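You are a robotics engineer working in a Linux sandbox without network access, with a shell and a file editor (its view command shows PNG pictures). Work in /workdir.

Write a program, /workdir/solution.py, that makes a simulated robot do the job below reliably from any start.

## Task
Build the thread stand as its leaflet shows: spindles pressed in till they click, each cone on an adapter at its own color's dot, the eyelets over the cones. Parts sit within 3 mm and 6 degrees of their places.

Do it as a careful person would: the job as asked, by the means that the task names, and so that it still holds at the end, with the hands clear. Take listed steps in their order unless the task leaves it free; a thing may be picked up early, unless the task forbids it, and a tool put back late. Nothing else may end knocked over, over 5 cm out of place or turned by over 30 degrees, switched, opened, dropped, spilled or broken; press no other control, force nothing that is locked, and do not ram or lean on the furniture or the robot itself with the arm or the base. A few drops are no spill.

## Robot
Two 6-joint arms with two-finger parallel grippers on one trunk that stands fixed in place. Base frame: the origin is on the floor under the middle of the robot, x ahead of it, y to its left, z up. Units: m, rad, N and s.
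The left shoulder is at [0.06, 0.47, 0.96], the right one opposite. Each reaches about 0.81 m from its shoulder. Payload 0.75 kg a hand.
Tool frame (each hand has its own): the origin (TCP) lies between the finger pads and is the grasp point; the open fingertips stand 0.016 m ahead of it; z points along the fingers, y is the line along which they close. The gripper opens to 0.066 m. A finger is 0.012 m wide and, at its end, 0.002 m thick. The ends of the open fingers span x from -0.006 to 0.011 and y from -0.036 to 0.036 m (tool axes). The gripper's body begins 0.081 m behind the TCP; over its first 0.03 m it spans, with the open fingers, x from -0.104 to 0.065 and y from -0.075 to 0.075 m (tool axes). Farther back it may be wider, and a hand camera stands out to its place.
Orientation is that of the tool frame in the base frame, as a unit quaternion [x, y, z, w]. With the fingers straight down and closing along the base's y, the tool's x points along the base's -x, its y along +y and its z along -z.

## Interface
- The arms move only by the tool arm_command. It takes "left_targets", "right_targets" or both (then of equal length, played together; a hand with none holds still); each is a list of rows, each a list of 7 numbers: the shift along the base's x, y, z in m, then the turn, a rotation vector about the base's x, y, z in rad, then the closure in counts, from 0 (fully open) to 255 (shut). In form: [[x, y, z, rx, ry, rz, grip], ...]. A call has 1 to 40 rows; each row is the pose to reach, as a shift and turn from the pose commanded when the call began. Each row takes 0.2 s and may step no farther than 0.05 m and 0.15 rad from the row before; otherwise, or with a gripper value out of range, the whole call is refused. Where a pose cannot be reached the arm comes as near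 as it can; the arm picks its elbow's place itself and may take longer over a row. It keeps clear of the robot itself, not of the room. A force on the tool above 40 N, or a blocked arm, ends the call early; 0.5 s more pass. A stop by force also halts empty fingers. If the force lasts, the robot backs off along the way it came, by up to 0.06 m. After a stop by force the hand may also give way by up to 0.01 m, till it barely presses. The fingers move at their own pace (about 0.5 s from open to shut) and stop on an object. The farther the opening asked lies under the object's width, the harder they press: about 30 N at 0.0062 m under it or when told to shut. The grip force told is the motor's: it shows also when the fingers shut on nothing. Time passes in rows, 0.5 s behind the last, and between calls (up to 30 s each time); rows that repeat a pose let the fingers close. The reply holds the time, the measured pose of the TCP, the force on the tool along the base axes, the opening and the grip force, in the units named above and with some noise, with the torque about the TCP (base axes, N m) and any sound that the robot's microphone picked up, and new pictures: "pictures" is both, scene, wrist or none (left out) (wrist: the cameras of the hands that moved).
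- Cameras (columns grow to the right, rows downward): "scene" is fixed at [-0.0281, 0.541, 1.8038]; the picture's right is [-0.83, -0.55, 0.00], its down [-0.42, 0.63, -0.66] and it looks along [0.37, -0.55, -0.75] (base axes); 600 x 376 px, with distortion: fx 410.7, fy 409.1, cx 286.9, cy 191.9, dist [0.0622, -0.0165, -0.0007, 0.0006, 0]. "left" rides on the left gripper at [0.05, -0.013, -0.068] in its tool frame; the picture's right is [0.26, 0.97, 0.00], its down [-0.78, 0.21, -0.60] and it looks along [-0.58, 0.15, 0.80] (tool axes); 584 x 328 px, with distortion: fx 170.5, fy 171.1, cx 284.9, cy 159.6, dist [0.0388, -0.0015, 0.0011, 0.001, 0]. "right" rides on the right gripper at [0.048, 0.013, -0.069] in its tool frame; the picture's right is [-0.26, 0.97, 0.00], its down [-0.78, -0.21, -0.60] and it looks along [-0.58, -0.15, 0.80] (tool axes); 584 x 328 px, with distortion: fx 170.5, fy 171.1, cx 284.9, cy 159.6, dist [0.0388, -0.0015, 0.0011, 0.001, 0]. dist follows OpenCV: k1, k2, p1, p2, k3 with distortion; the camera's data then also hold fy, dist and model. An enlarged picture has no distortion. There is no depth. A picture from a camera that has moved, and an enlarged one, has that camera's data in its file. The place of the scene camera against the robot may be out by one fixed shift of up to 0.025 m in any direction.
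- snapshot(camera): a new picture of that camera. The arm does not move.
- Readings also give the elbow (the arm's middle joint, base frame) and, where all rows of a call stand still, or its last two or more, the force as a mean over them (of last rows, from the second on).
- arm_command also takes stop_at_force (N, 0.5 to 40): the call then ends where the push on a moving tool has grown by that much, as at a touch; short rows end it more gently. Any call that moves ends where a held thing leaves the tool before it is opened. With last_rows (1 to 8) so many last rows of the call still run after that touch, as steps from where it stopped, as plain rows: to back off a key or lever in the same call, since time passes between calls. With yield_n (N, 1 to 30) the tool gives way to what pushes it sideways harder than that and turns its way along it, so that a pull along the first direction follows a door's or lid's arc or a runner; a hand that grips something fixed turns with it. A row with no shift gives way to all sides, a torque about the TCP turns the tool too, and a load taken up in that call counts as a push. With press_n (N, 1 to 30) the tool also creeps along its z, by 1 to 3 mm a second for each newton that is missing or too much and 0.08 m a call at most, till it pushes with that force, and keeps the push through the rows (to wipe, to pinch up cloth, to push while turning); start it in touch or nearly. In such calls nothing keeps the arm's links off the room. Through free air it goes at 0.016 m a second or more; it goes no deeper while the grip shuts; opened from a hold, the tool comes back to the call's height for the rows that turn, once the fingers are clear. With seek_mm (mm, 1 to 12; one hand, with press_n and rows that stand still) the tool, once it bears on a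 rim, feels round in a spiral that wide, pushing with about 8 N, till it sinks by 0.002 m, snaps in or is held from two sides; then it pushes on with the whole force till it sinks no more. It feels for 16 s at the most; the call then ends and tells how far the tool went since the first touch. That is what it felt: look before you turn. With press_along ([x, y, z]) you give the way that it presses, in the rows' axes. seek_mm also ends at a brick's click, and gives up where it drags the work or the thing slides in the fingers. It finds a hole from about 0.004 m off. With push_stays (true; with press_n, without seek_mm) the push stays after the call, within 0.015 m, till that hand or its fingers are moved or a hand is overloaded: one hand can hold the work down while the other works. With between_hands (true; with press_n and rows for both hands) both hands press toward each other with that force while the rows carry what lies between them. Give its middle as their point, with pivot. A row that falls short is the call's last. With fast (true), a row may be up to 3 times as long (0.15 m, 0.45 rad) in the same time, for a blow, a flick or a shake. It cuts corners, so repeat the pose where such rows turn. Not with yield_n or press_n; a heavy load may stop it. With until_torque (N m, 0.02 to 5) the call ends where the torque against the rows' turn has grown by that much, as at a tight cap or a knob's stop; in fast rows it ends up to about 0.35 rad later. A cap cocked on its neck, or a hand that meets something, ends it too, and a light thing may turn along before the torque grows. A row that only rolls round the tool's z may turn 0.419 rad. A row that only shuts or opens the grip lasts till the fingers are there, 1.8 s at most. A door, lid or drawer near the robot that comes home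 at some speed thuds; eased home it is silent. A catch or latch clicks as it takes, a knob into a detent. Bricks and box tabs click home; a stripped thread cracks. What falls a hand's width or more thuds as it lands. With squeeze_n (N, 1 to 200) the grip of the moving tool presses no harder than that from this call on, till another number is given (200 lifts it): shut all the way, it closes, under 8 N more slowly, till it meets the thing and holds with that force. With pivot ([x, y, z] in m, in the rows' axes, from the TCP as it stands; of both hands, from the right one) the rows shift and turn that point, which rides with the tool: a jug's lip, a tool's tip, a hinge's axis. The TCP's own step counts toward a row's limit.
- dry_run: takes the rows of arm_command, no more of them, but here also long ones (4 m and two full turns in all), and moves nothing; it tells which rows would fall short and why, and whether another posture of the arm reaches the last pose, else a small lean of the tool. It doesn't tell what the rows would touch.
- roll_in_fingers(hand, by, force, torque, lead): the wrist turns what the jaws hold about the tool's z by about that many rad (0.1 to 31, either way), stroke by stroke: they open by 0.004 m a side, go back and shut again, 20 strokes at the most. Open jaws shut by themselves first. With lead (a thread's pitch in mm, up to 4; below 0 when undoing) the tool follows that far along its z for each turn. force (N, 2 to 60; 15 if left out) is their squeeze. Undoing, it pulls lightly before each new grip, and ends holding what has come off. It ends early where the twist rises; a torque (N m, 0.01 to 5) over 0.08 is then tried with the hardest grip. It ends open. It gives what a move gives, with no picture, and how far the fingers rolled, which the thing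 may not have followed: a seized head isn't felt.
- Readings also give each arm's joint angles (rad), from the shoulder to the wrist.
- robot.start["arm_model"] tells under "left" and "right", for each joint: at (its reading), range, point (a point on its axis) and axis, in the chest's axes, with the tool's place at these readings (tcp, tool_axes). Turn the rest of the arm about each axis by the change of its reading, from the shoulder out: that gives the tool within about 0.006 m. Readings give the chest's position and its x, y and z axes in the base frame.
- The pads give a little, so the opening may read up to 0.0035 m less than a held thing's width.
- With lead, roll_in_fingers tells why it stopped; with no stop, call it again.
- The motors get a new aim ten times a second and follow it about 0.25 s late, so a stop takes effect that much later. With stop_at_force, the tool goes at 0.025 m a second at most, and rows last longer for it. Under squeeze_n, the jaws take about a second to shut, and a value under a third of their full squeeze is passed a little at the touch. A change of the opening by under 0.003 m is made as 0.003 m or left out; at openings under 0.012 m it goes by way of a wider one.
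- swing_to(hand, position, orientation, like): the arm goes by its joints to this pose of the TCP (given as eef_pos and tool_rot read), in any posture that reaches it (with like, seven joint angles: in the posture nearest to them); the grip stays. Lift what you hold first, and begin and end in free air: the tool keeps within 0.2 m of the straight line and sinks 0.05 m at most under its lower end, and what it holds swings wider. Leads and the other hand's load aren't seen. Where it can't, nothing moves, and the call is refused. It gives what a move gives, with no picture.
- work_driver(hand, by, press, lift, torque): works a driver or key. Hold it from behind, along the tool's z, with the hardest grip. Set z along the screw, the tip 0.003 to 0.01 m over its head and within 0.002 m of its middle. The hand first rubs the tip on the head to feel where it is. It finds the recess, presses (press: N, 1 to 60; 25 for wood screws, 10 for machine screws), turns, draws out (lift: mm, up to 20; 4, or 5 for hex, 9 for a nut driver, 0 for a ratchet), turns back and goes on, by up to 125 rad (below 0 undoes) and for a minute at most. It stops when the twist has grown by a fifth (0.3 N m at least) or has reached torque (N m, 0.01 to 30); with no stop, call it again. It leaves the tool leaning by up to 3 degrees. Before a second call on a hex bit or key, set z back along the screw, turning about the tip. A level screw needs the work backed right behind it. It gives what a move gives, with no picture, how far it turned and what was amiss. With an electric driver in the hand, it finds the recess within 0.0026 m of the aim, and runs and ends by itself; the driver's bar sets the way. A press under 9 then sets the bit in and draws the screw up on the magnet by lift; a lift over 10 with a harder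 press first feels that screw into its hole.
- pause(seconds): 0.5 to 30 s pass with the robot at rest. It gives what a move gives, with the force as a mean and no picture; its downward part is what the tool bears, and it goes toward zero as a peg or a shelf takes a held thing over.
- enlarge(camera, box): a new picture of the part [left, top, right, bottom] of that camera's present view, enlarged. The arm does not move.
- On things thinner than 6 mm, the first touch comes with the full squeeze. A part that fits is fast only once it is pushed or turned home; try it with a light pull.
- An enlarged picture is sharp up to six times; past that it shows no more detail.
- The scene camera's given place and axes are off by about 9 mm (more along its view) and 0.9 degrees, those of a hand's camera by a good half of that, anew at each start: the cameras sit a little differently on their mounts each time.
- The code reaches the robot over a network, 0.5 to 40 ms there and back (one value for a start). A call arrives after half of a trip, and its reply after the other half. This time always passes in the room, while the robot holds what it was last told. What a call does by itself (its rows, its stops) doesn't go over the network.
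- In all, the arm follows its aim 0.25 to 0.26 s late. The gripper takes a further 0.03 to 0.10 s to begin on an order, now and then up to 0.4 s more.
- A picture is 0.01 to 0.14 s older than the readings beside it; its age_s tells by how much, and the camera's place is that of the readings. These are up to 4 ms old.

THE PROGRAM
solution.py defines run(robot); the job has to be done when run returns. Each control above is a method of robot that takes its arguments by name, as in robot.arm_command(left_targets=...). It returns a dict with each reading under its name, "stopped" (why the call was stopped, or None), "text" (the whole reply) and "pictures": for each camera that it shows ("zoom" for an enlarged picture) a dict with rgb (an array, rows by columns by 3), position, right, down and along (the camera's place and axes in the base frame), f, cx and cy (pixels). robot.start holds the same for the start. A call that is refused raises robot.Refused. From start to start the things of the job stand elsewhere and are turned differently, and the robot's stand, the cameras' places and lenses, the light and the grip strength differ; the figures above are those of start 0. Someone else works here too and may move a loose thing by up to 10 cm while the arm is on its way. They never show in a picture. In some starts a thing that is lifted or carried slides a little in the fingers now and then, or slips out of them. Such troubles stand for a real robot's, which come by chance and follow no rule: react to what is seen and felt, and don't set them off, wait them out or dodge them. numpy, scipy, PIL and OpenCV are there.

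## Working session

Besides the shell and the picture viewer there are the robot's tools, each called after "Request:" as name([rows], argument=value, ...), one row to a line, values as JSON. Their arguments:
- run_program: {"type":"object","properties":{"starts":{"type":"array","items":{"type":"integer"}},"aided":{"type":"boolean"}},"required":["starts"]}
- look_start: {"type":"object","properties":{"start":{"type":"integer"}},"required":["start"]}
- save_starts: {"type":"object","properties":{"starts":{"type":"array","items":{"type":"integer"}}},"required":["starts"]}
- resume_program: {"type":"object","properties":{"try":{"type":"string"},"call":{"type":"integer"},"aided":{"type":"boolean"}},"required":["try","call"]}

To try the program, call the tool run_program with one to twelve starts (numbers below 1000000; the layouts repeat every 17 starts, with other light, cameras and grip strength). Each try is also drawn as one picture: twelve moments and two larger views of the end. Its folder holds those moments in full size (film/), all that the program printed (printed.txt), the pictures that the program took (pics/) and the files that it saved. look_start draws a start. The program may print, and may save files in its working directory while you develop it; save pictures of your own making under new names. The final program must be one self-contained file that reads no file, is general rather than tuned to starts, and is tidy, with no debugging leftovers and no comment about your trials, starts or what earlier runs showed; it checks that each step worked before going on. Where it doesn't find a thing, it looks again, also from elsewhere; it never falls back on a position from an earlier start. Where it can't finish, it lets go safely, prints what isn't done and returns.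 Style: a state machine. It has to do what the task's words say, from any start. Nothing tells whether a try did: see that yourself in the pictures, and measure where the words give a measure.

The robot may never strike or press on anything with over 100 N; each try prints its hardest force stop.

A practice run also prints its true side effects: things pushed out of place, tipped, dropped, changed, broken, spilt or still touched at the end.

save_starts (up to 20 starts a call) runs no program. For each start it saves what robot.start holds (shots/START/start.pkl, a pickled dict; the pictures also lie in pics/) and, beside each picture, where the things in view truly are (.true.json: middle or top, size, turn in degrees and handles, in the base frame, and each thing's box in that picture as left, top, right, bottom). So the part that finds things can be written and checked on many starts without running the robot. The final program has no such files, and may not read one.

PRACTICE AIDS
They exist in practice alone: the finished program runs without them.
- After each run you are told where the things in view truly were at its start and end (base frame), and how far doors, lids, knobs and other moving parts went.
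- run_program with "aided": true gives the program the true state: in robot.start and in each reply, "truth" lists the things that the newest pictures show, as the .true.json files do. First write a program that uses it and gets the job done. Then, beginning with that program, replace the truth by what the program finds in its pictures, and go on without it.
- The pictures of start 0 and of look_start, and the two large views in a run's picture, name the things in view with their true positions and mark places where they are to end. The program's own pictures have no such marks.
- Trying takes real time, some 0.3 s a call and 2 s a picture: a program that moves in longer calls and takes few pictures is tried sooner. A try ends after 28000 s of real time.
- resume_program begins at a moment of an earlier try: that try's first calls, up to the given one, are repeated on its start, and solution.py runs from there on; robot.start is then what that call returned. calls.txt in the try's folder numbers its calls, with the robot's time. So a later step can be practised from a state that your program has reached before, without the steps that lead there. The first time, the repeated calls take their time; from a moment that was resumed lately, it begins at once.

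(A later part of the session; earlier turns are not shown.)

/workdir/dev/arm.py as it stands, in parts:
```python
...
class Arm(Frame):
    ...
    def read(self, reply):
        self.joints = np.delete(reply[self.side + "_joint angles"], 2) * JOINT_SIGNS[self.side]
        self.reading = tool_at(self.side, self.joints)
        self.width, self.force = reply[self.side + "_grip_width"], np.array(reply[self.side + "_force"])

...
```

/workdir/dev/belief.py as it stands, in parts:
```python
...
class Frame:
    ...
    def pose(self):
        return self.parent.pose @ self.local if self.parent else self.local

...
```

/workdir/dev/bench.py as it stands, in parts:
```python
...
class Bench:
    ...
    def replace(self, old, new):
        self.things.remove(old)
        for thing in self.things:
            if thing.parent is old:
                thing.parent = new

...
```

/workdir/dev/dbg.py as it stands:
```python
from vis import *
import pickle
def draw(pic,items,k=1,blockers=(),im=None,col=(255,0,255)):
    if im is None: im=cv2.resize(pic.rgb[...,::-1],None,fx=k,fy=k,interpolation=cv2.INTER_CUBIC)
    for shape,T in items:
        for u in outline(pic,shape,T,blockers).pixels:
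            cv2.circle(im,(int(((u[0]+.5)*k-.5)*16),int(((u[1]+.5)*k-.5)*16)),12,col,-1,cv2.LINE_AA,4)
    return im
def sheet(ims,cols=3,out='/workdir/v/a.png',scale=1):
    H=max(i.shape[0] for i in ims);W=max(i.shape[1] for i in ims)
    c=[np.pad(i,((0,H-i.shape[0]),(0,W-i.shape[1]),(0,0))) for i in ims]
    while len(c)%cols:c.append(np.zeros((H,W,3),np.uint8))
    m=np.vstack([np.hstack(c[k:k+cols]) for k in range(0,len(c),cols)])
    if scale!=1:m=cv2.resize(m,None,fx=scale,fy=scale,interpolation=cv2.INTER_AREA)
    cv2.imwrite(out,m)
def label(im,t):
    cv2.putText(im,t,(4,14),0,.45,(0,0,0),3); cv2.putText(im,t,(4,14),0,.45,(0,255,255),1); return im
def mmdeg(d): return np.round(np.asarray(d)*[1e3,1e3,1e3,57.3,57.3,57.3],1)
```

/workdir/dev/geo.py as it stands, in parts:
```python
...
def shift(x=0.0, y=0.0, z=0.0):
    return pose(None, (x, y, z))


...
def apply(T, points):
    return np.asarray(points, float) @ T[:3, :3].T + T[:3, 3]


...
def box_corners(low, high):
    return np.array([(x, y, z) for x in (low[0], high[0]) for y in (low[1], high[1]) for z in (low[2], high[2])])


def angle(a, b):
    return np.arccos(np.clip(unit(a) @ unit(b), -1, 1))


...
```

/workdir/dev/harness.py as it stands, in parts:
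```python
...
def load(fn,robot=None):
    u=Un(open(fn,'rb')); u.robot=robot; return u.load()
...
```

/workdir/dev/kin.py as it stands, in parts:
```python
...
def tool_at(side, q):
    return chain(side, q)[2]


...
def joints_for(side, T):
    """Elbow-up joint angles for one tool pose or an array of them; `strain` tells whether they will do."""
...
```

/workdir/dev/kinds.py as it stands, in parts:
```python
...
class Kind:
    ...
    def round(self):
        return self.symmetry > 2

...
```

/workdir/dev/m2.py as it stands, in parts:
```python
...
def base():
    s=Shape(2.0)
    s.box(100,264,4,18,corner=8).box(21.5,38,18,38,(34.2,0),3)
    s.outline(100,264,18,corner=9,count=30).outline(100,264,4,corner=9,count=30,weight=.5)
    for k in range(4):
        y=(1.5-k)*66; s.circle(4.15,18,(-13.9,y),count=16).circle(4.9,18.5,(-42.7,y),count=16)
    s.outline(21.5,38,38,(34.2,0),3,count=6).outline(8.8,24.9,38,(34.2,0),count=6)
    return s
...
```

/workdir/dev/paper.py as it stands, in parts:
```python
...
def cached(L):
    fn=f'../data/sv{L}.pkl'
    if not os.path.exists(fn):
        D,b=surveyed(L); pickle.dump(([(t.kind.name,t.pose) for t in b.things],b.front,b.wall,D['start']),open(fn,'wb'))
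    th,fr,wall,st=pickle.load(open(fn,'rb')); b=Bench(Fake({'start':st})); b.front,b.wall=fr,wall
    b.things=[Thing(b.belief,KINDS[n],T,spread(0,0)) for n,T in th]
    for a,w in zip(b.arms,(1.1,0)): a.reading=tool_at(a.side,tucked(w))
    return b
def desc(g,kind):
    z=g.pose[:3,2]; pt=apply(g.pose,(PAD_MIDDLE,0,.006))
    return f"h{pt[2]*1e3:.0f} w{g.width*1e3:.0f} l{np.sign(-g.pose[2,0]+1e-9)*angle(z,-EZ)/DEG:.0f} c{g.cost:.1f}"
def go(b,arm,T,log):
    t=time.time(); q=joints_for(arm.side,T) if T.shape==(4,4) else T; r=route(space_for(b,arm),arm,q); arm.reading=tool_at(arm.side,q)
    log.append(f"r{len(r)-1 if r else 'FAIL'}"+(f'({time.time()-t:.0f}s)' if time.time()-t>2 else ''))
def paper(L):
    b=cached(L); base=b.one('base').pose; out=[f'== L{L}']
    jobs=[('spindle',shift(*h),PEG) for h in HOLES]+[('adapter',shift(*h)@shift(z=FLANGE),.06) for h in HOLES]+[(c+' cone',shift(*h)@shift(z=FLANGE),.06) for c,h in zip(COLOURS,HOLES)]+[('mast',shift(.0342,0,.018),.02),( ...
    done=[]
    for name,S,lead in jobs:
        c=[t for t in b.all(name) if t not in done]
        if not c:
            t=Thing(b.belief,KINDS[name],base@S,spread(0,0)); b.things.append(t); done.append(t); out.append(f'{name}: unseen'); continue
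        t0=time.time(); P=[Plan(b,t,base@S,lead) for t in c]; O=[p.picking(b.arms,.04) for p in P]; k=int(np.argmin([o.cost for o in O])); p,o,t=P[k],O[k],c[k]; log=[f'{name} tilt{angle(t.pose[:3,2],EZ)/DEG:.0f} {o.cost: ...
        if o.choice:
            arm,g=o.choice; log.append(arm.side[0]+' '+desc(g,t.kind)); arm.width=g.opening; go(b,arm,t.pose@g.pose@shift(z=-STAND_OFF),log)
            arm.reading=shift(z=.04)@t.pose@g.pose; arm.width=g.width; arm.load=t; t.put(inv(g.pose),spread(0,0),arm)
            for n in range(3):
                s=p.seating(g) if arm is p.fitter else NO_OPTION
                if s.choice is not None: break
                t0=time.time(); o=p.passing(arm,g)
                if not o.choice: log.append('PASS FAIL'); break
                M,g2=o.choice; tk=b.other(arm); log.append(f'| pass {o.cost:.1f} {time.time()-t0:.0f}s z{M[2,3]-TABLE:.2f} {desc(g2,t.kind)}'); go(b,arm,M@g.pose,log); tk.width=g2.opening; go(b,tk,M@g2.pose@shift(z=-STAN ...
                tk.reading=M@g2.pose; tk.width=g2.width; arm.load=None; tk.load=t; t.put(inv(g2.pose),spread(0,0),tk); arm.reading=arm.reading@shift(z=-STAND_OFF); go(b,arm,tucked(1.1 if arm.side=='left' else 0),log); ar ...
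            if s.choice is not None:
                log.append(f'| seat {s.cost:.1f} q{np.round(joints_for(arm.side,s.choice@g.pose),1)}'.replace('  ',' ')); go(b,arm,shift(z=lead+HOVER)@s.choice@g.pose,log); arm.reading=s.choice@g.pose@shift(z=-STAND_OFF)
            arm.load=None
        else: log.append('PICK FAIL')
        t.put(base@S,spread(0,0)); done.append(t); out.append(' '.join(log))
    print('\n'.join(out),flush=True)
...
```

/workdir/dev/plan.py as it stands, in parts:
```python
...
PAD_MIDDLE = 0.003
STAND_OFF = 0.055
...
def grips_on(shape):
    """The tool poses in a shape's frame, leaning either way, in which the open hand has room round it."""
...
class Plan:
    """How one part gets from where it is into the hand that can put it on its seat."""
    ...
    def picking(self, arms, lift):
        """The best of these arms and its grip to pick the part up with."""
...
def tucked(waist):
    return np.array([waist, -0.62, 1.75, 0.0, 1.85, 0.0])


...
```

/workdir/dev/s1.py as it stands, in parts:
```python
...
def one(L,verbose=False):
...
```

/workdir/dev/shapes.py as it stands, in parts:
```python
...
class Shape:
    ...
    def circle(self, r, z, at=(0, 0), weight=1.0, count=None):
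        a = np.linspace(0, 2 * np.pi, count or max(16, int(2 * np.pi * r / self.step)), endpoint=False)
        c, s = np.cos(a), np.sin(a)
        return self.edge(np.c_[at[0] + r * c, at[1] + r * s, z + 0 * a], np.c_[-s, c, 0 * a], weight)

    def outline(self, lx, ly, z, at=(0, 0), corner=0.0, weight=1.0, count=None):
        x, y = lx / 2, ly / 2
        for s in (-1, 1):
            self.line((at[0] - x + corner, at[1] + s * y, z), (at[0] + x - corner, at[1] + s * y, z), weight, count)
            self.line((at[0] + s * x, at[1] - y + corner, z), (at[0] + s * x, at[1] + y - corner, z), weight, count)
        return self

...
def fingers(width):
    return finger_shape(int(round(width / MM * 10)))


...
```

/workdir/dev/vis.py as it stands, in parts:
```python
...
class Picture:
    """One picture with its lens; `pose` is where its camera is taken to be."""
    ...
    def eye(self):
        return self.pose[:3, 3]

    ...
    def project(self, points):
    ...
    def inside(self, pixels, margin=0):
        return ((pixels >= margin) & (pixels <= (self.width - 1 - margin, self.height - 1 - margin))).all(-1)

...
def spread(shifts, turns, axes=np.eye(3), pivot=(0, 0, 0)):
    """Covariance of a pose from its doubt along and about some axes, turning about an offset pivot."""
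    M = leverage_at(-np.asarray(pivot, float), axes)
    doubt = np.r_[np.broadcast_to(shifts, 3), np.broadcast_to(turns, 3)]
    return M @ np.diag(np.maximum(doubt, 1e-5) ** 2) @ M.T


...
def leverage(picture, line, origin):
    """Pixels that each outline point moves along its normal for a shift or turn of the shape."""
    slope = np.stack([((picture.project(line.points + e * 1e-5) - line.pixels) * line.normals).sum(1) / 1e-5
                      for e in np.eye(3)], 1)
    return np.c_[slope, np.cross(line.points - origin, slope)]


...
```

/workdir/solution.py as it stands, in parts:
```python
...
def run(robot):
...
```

```bash
cd /workdir; python - <<'E'
import json,glob,cv2,numpy as np
for L in range(17):
    th={}
    for f in glob.glob(f'/workdir/shots/{L}/pics/*.true.json'):
        for t in json.load(open(f))['things']: th[(t['name'],tuple(t['centre']))]=t
    s=[]
    for (n,c),t in sorted(th.items()):
        n=n.replace('thread ','').replace('cone spindle','S').replace('cone adapter','A').replace(' cone','').replace('stand ','').replace('spindle ','').replace('guide ','').replace('flat ','')
        if n in('base','rack','mast','bar','S'): s.append(f"{n}({c[0]*100:.0f},{c[1]*100:.0f}{' t%d'%t['tilt'] if t['tilt'] else ''})")
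        elif t['tilt']: s.append(f"{n} t{t['tilt']}")
    print(L,len(th),' '.join(s))
E
```

```text
0 16 S(43,4) S(44,10) S(48,27 t102) S(51,15 t102) mast(41,-1) rack(44,10) bar(59,-57) base(54,-23)
1 16 S(37,9 t102) S(39,11 t102) S(43,32 t37) S(48,23 t102) mast(43,2) rack(43,14) bar(58,-49) base(54,-17)
2 16 S(43,19) S(48,14 t71) S(49,19 t102) S(51,10 t102) mast(42,2) bar(60,-44) base(54,-18)
3 16 S(39,20) S(43,29 t102) S(43,1 t102) S(44,15 t70) mast(39,3) rack(39,15) bar(54,-44) base(48,-18)
4 16 S(43,2 t102) S(45,14 t102) S(48,29) S(57,15 t102) mast(51,6) rack(49,18) bar(59,-44) base(53,-18)
5 16 S(46,12 t72) S(48,22) S(52,26 t71) S(55,2 t102) mast(51,6) rack(49,17) bar(64,-44) base(57,-19)Traceback (most recent call last):
  File "<stdin>", line 10, in <module>
KeyError: 'tilt'
```

Request:
look_start(start=7)

```text
t: 0.0
left_eef_pos: [0.2806, 0.0738, 1.1226]
left_tool_rot: [0.002, 1.0, 0.01, -0.005]
left_force: [0.3, 0.0, -0.4]
left_ft_torque: [0.01, 0.01, 0.01]
left_grip_width: 0.066
left_gripper_force: 0.2
left_joint angles: [1.063, 0.44, 0.0, 0.735, 0.0, 1.991, 1.058]
left_elbow: [0.1482, 0.3118, 1.206]
right_eef_pos: [0.28, -0.2171, 1.124]
right_tool_rot: [-0.002, 1.0, -0.007, -0.006]
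right_force: [0.2, -0.3, 0.7]
right_ft_torque: [-0.05, 0.02, 0.03]
right_grip_width: 0.066
right_gripper_force: 0.0
right_joint angles: [0.855, -0.047, 0.0, 1.412, 0.0, 1.798, 0.852]
right_elbow: [0.09, -0.4361, 1.262]
chest position: [0.0001, 0.0, 0.9599]
chest axes: [[1.0, 0.0004, 0.0], [-0.0004, 1.0, 0.0], [0.0, 0.0, 1.0]]
pictures: runs/021_start7/pics/000_scene.png, runs/021_start7/pics/000_right.png, runs/021_start7/pics/000_left.png
```

View /workdir/runs/021_start7/pics/000_scene.png

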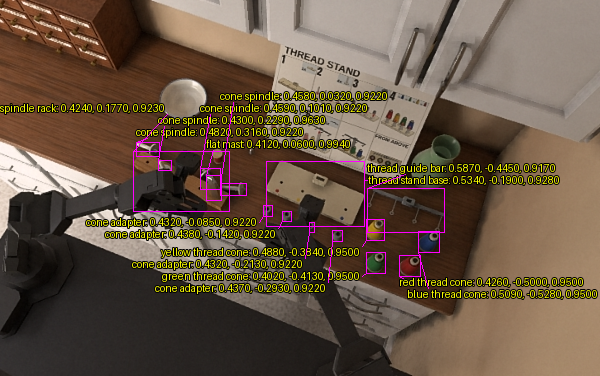

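```bash
cd /workdir/dev; cat > c5.py <<'E'
from dbg import *
ims=[]
for L in range(17):
    st=pickle.load(open(f'../shots/{L}/start.pkl','rb')); p=Picture(st['pictures']['scene']); im=p.rgb[...,::-1].copy()
    for x,z,c in ((.5,1.39,(0,0,255)),(.6,1.39,(0,255,0)),(.9,TABLE,(255,0,255)),(.3,TABLE,(255,255,0))):
        for u in p.project(np.array([(x,y,z) for y in np.arange(-.8,.8,.02)])): cv2.circle(im,(int(u[0]),int(u[1])),1,c,-1)
    ims.append(label(im,f'{L} '+str(p.eye.round(2))))
sheet([ims[i] for i in (0,1,3,5,7,9,12,14,16)],3,scale=.9)
E
python c5.py
```

```text
(no output)
```

View /workdir/v/a.png

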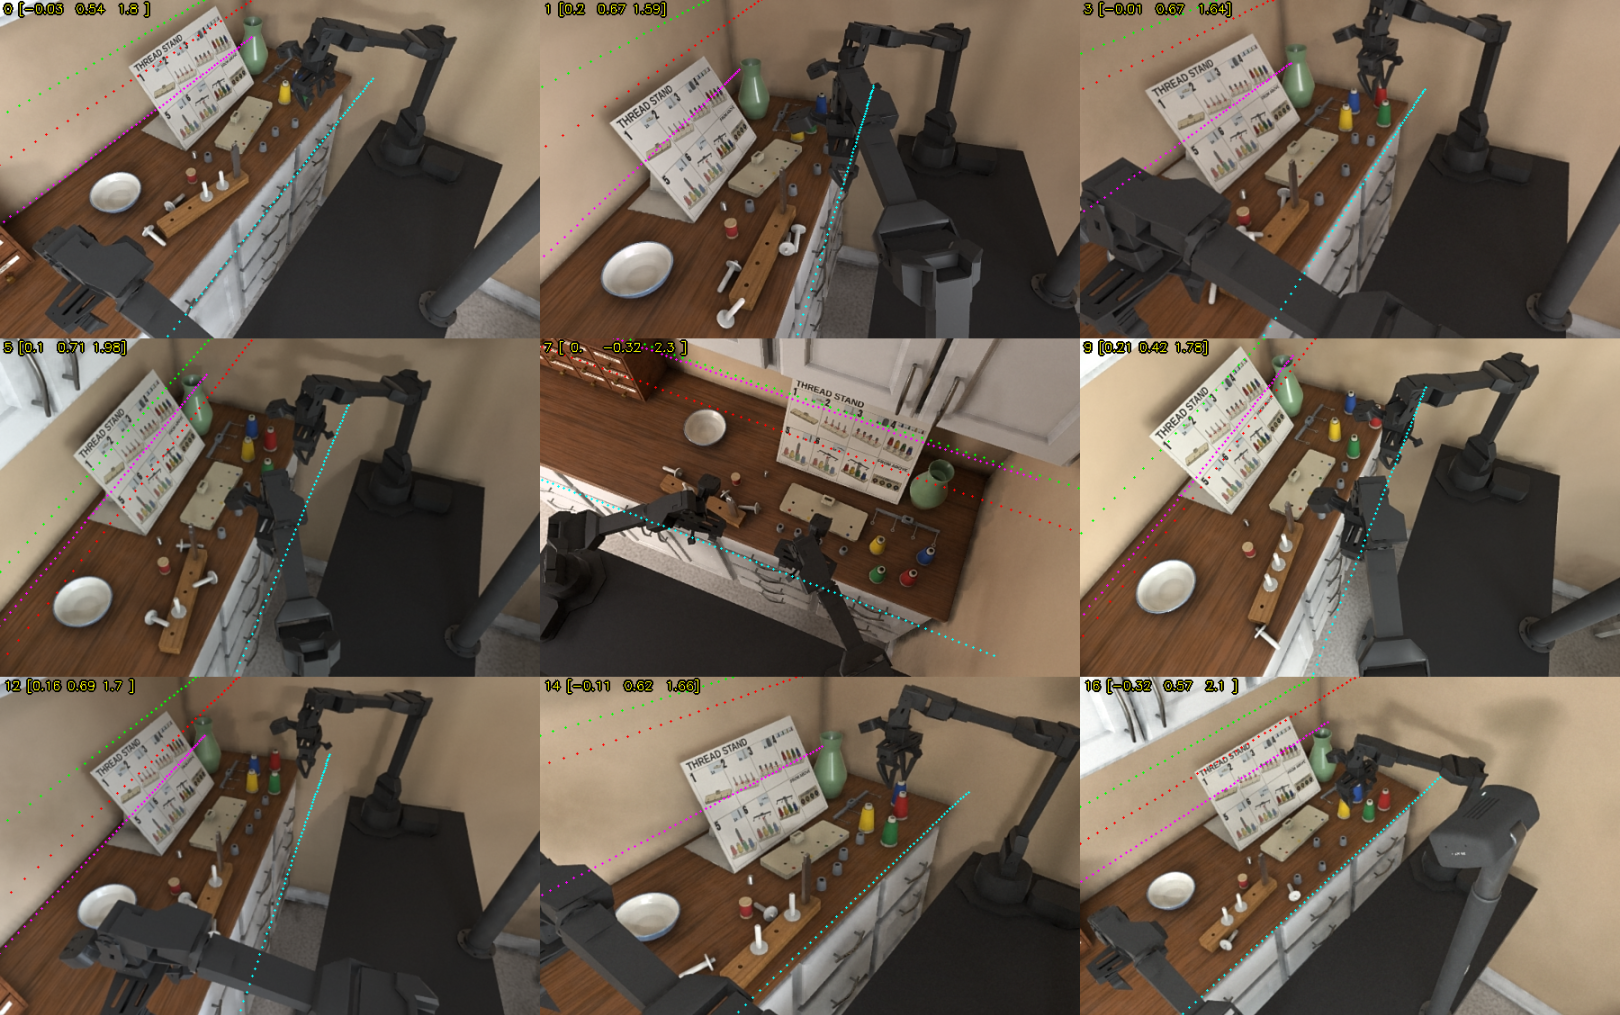

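```bash
cd /workdir/dev; sed -i 's/a.reading=tool_at(a.side,C\[int(np.argmin(\(.*\)))\])$/a.joints=C[int(np.argmin(\1))]/' s1.py paper.py
python - <<'E'
import re
s=open('paper.py').read()
s=s.replace("a.reading=tool_at(a.side,tucked(w))","a.joints=tucked(w)").replace("arm.reading=tool_at(arm.side,q)","arm.joints=q")
s=s.replace("arm.reading=shift(z=.04)@t.pose@g.pose","arm.joints=joints_for(arm.side,shift(z=.04)@t.pose@g.pose)").replace("tk.reading=M@g2.pose","tk.joints=joints_for(tk.side,M@g2.pose)").replace("arm.reading=arm.reading@shift(z=-STAND_OFF)","arm.joints=joints_for(arm.side,arm.pose@shift(z=-STAND_OFF))").replace("arm.reading=s.choice@g.pose@shift(z=-STAND_OFF)","arm.joints=joints_for(arm.side,s.choice@g.pose@shift(z=-STAND_OFF))")
open('paper.py','w').write(s)
E
grep -n "reading" s1.py paper.py
cat > b1.py <<'E'
from paper import *
b=cached(5); cam=b.arms[1].camera
def blind(camera,shape,grip):
    camera.view.pose = grip.pose @ camera.told_mount
    line = outline(camera.view, shape, np.eye(4), [(fingers(grip.width), grip.pose)])
    if len(line.points)<3: return 9
    J = leverage(camera.view, line, np.zeros(3))
    doubt = np.linalg.inv(J.T @ (J * line.weights[:, None]) + np.linalg.inv(spread(4*MM, 8*DEG)))
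    return np.sqrt(doubt[0,0] + doubt[1,1]) / MM
for n in ('spindle','adapter','red cone','mast','bar'):
    k=KINDS[n]; rows={}
    for g in grips_on(k.shape):
        pt=apply(g.pose,(PAD_MIDDLE,0,.004)); 
        d=desc(g,k).split()
        if abs(int(d[2][1:]))<=90: rows.setdefault((d[1],round(apply(g.pose,(PAD_MIDDLE,0,.004))[2]*250)*4),{}).setdefault(int(d[2][1:]),blind(cam,k.shape,g))
    print(n,len(grips_on(k.shape)))
    for key in sorted(rows)[:12:2]: print('  ',key,' '.join(f'{l}:{v:.2f}' for l,v in sorted(rows[key].items())))
E
python b1.py
```

```text
spindle 330
   ('w11', 16) -90:0.58 -75:0.21 -60:0.21 -45:0.24 60:0.41 75:0.37 90:0.26
   ('w11', 24) -90:0.32 -75:0.22 -60:0.25 -45:0.27 -30:0.22 -15:0.14 0:0.14 15:0.16 30:0.28 45:0.38 60:0.38 75:0.47 90:0.26
   ('w11', 32) -90:0.25 -75:0.24 -60:0.29 -45:0.34 -30:0.25 -15:0.16 0:0.16 15:0.17 30:0.21 45:0.34 60:0.34 75:0.38 90:0.26
   ('w11', 40) -90:0.24 -75:0.28 -60:0.34 -45:0.42 -30:0.28 -15:0.17 0:0.17 15:0.18 30:0.20 45:0.32 60:0.31 75:0.32 90:0.28
   ('w11', 48) -60:0.44 -45:0.49 -30:0.33 -15:0.19 0:0.19 15:0.19 30:0.19 45:0.27 60:0.35
   ('w11', 56) -75:0.47 -60:0.48 -45:0.57 -30:0.38 -15:0.20 0:0.21 15:0.21 30:0.20 45:0.23 60:0.29 75:0.35
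adapter 276
   ('w22', 16) -90:0.36 -75:0.32 -60:0.28 -45:0.29 -30:0.29 -15:0.28 0:0.30 15:0.31 30:0.33 45:0.38 60:0.63 75:0.37 90:0.31
   ('w22', 24) -75:0.39 -60:0.35 -45:0.34 -30:0.35 -15:0.29 0:0.29 15:0.33 30:0.37 45:0.40 60:0.55 75:0.40
   ('w24', 8) -90:0.32 -75:0.27 -60:0.24 -45:0.22 -30:0.23 -15:0.22 0:0.24 15:0.28 30:0.33 45:0.40 60:0.77 75:0.37 90:0.33
   ('w24', 16) -15:0.26 0:0.28 15:0.32
red cone 184
   ('w34', 56) -90:0.20 -75:0.22 -60:0.25 -45:0.33 -30:0.48 -15:0.29 0:0.22 15:0.19 30:0.17 45:0.19 60:0.31 75:0.37 90:0.31
   ('w34', 64) -45:0.33 -30:0.57 -15:0.30 0:0.23 15:0.21 30:0.19 45:0.19
   ('w40', 28) -75:0.19 -60:0.19 -45:0.21 -30:0.74 -15:0.20 15:0.17 30:0.19 45:0.31 60:0.38 75:0.41
mast 610
   ('w24', 48) -90:0.74 -75:0.62 -60:0.48 30:0.68 45:0.69 60:0.63 75:0.57 90:0.44
   ('w24', 56) -60:0.61 -45:0.42 30:0.70 45:0.75 60:0.67
   ('w24', 84) -75:0.80 -60:0.59 -45:0.45 -30:1.21 0:0.55 15:0.62 30:0.70 45:0.65 60:0.72 75:0.79
   ('w24', 100) -90:0.74 -75:0.71 -60:0.62 -45:0.53 -30:2.09 -15:0.61 0:0.63 15:0.65 30:0.66 45:0.74 60:0.88 75:0.91 90:0.86
   ('w24', 108) -30:2.22 -15:0.64 0:0.69 15:0.73 30:0.74
   ('w24', 124) -75:0.96 -60:0.91 -45:0.81 45:1.08 60:1.23 75:1.38
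bar 316
   ('w10', 4) -45:0.17 -30:0.16 -15:0.13 0:0.14 15:0.19 30:0.14 45:0.43 60:2.08
   ('w10', 12) -15:0.14 0:0.14 15:0.18
   ('w20', 12) -60:0.19 -45:0.18 45:0.19
   ('w32', 16) -75:0.17 75:0.20
   ('w32', 24) 0:0.08
```

```bash
cd /workdir/dev; ls b1.py; cat > p1.py <<'E'
from paper import *
import cProfile,pstats
b=cached(int(sys.argv[1])); base=b.one('base').pose
def f():
    for t in b.all('spindle'):
        t0=time.time(); o=Plan(b,t,base@shift(*HOLES[0]),PEG).picking(b.arms,.04); print(t.middle,angle(t.pose[:3,2],EZ)/DEG,o.cost,o.choice and desc(o.choice[1],t.kind),time.time()-t0)
cProfile.run('f()','/tmp/prof'); pstats.Stats('/tmp/prof').sort_stats('cumtime').print_stats(14)
E
python p1.py 7 | cut -c1-150 | grep -v '^$'
```

```text
b1.py
[0.42 0.22 0.96] 0.006153753890554771 5.34169299081172 h19 w11 l60 c0.7 51.31182813644409
[0.45 0.02 0.92] 101.75096725221547 inf None 4.147509813308716
[0.47 0.31 0.92] 101.69058735281207 6.515693994207762 h17 w11 l90 c1.6 15.780739784240723
[0.45 0.09 0.92] 106.27898198275325 inf None 4.082761287689209
Fri Jan  1 18:40:56 2027    /tmp/prof
         47499871 function calls (47494371 primitive calls) in 75.324 seconds
   Ordered by: cumulative time
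   List reduced from 241 to 14 due to restriction <14>
   ncalls  tottime  percall  cumtime  percall filename:lineno(function)
        1    0.000    0.000   75.324   75.324 {built-in method builtins.exec}
        1    0.000    0.000   75.324   75.324 <string>:1(<module>)
        1    0.001    0.001   75.324   75.324 /workdir/dev/p1.py:4(f)
        4    0.004    0.001   75.019   18.755 /workdir/dev/plan.py:153(picking)
    319/4    0.508    0.002   74.930   18.733 /workdir/dev/plan.py:98(cheapest)
    11951    0.143    0.000   74.831    0.006 /workdir/dev/plan.py:158(settle)
   115777    0.196    0.000   55.793    0.000 /workdir/dev/plan.py:66(cost)
   149866    0.609    0.000   54.724    0.000 /workdir/dev/plan.py:58(crowding)
7415/2271    0.042    0.000   54.313    0.024 /workdir/dev/plan.py:174(onward_cost)
      233    0.002    0.000   54.306    0.233 /workdir/dev/plan.py:138(<lambda>)
      233    0.071    0.000   54.304    0.233 /workdir/dev/plan.py:189(taking)
   225557    2.314    0.000   54.072    0.000 /workdir/dev/plan.py:49(room)
    82108    0.262    0.000   53.737    0.001 /workdir/dev/plan.py:197(settle)
    82108    0.572    0.000   51.680    0.001 /workdir/dev/plan.py:180(hands_cost)
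```

```bash
cd /workdir/dev; cat > c6.py <<'E'
from dbg import *
import sys
ims=[]
for L in map(int,sys.argv[1:]):
    D=pickle.load(open(f'../data/{L}.pkl','rb'))
    if len(sys.argv)==2: print([(i,e[0],e[1]) for i,e in enumerate(D['log'])])
    rack=[t for t in D['truth'] if t['name']=='flat mast'][0]['centre']
    best=None
    for e in D['log']:
        p=Picture(e[3]); pts=box_corners(np.array(rack)+(-.03,-.04,-.085),np.array(rack)+(.1,.26,-.08))
        if e[1]!='scene' and p.inside(p.project(pts)).mean()>.7 and (best is None or p.f[0]>best.f[0]): best=p
    if best is not None: ims.append(label(best.rgb[...,::-1].copy(),f'L{L}'))
sheet(ims,3)
E
python c6.py 0 1 2 3 4 5 7 8 10 11 13 15
```

```text
(no output)
```

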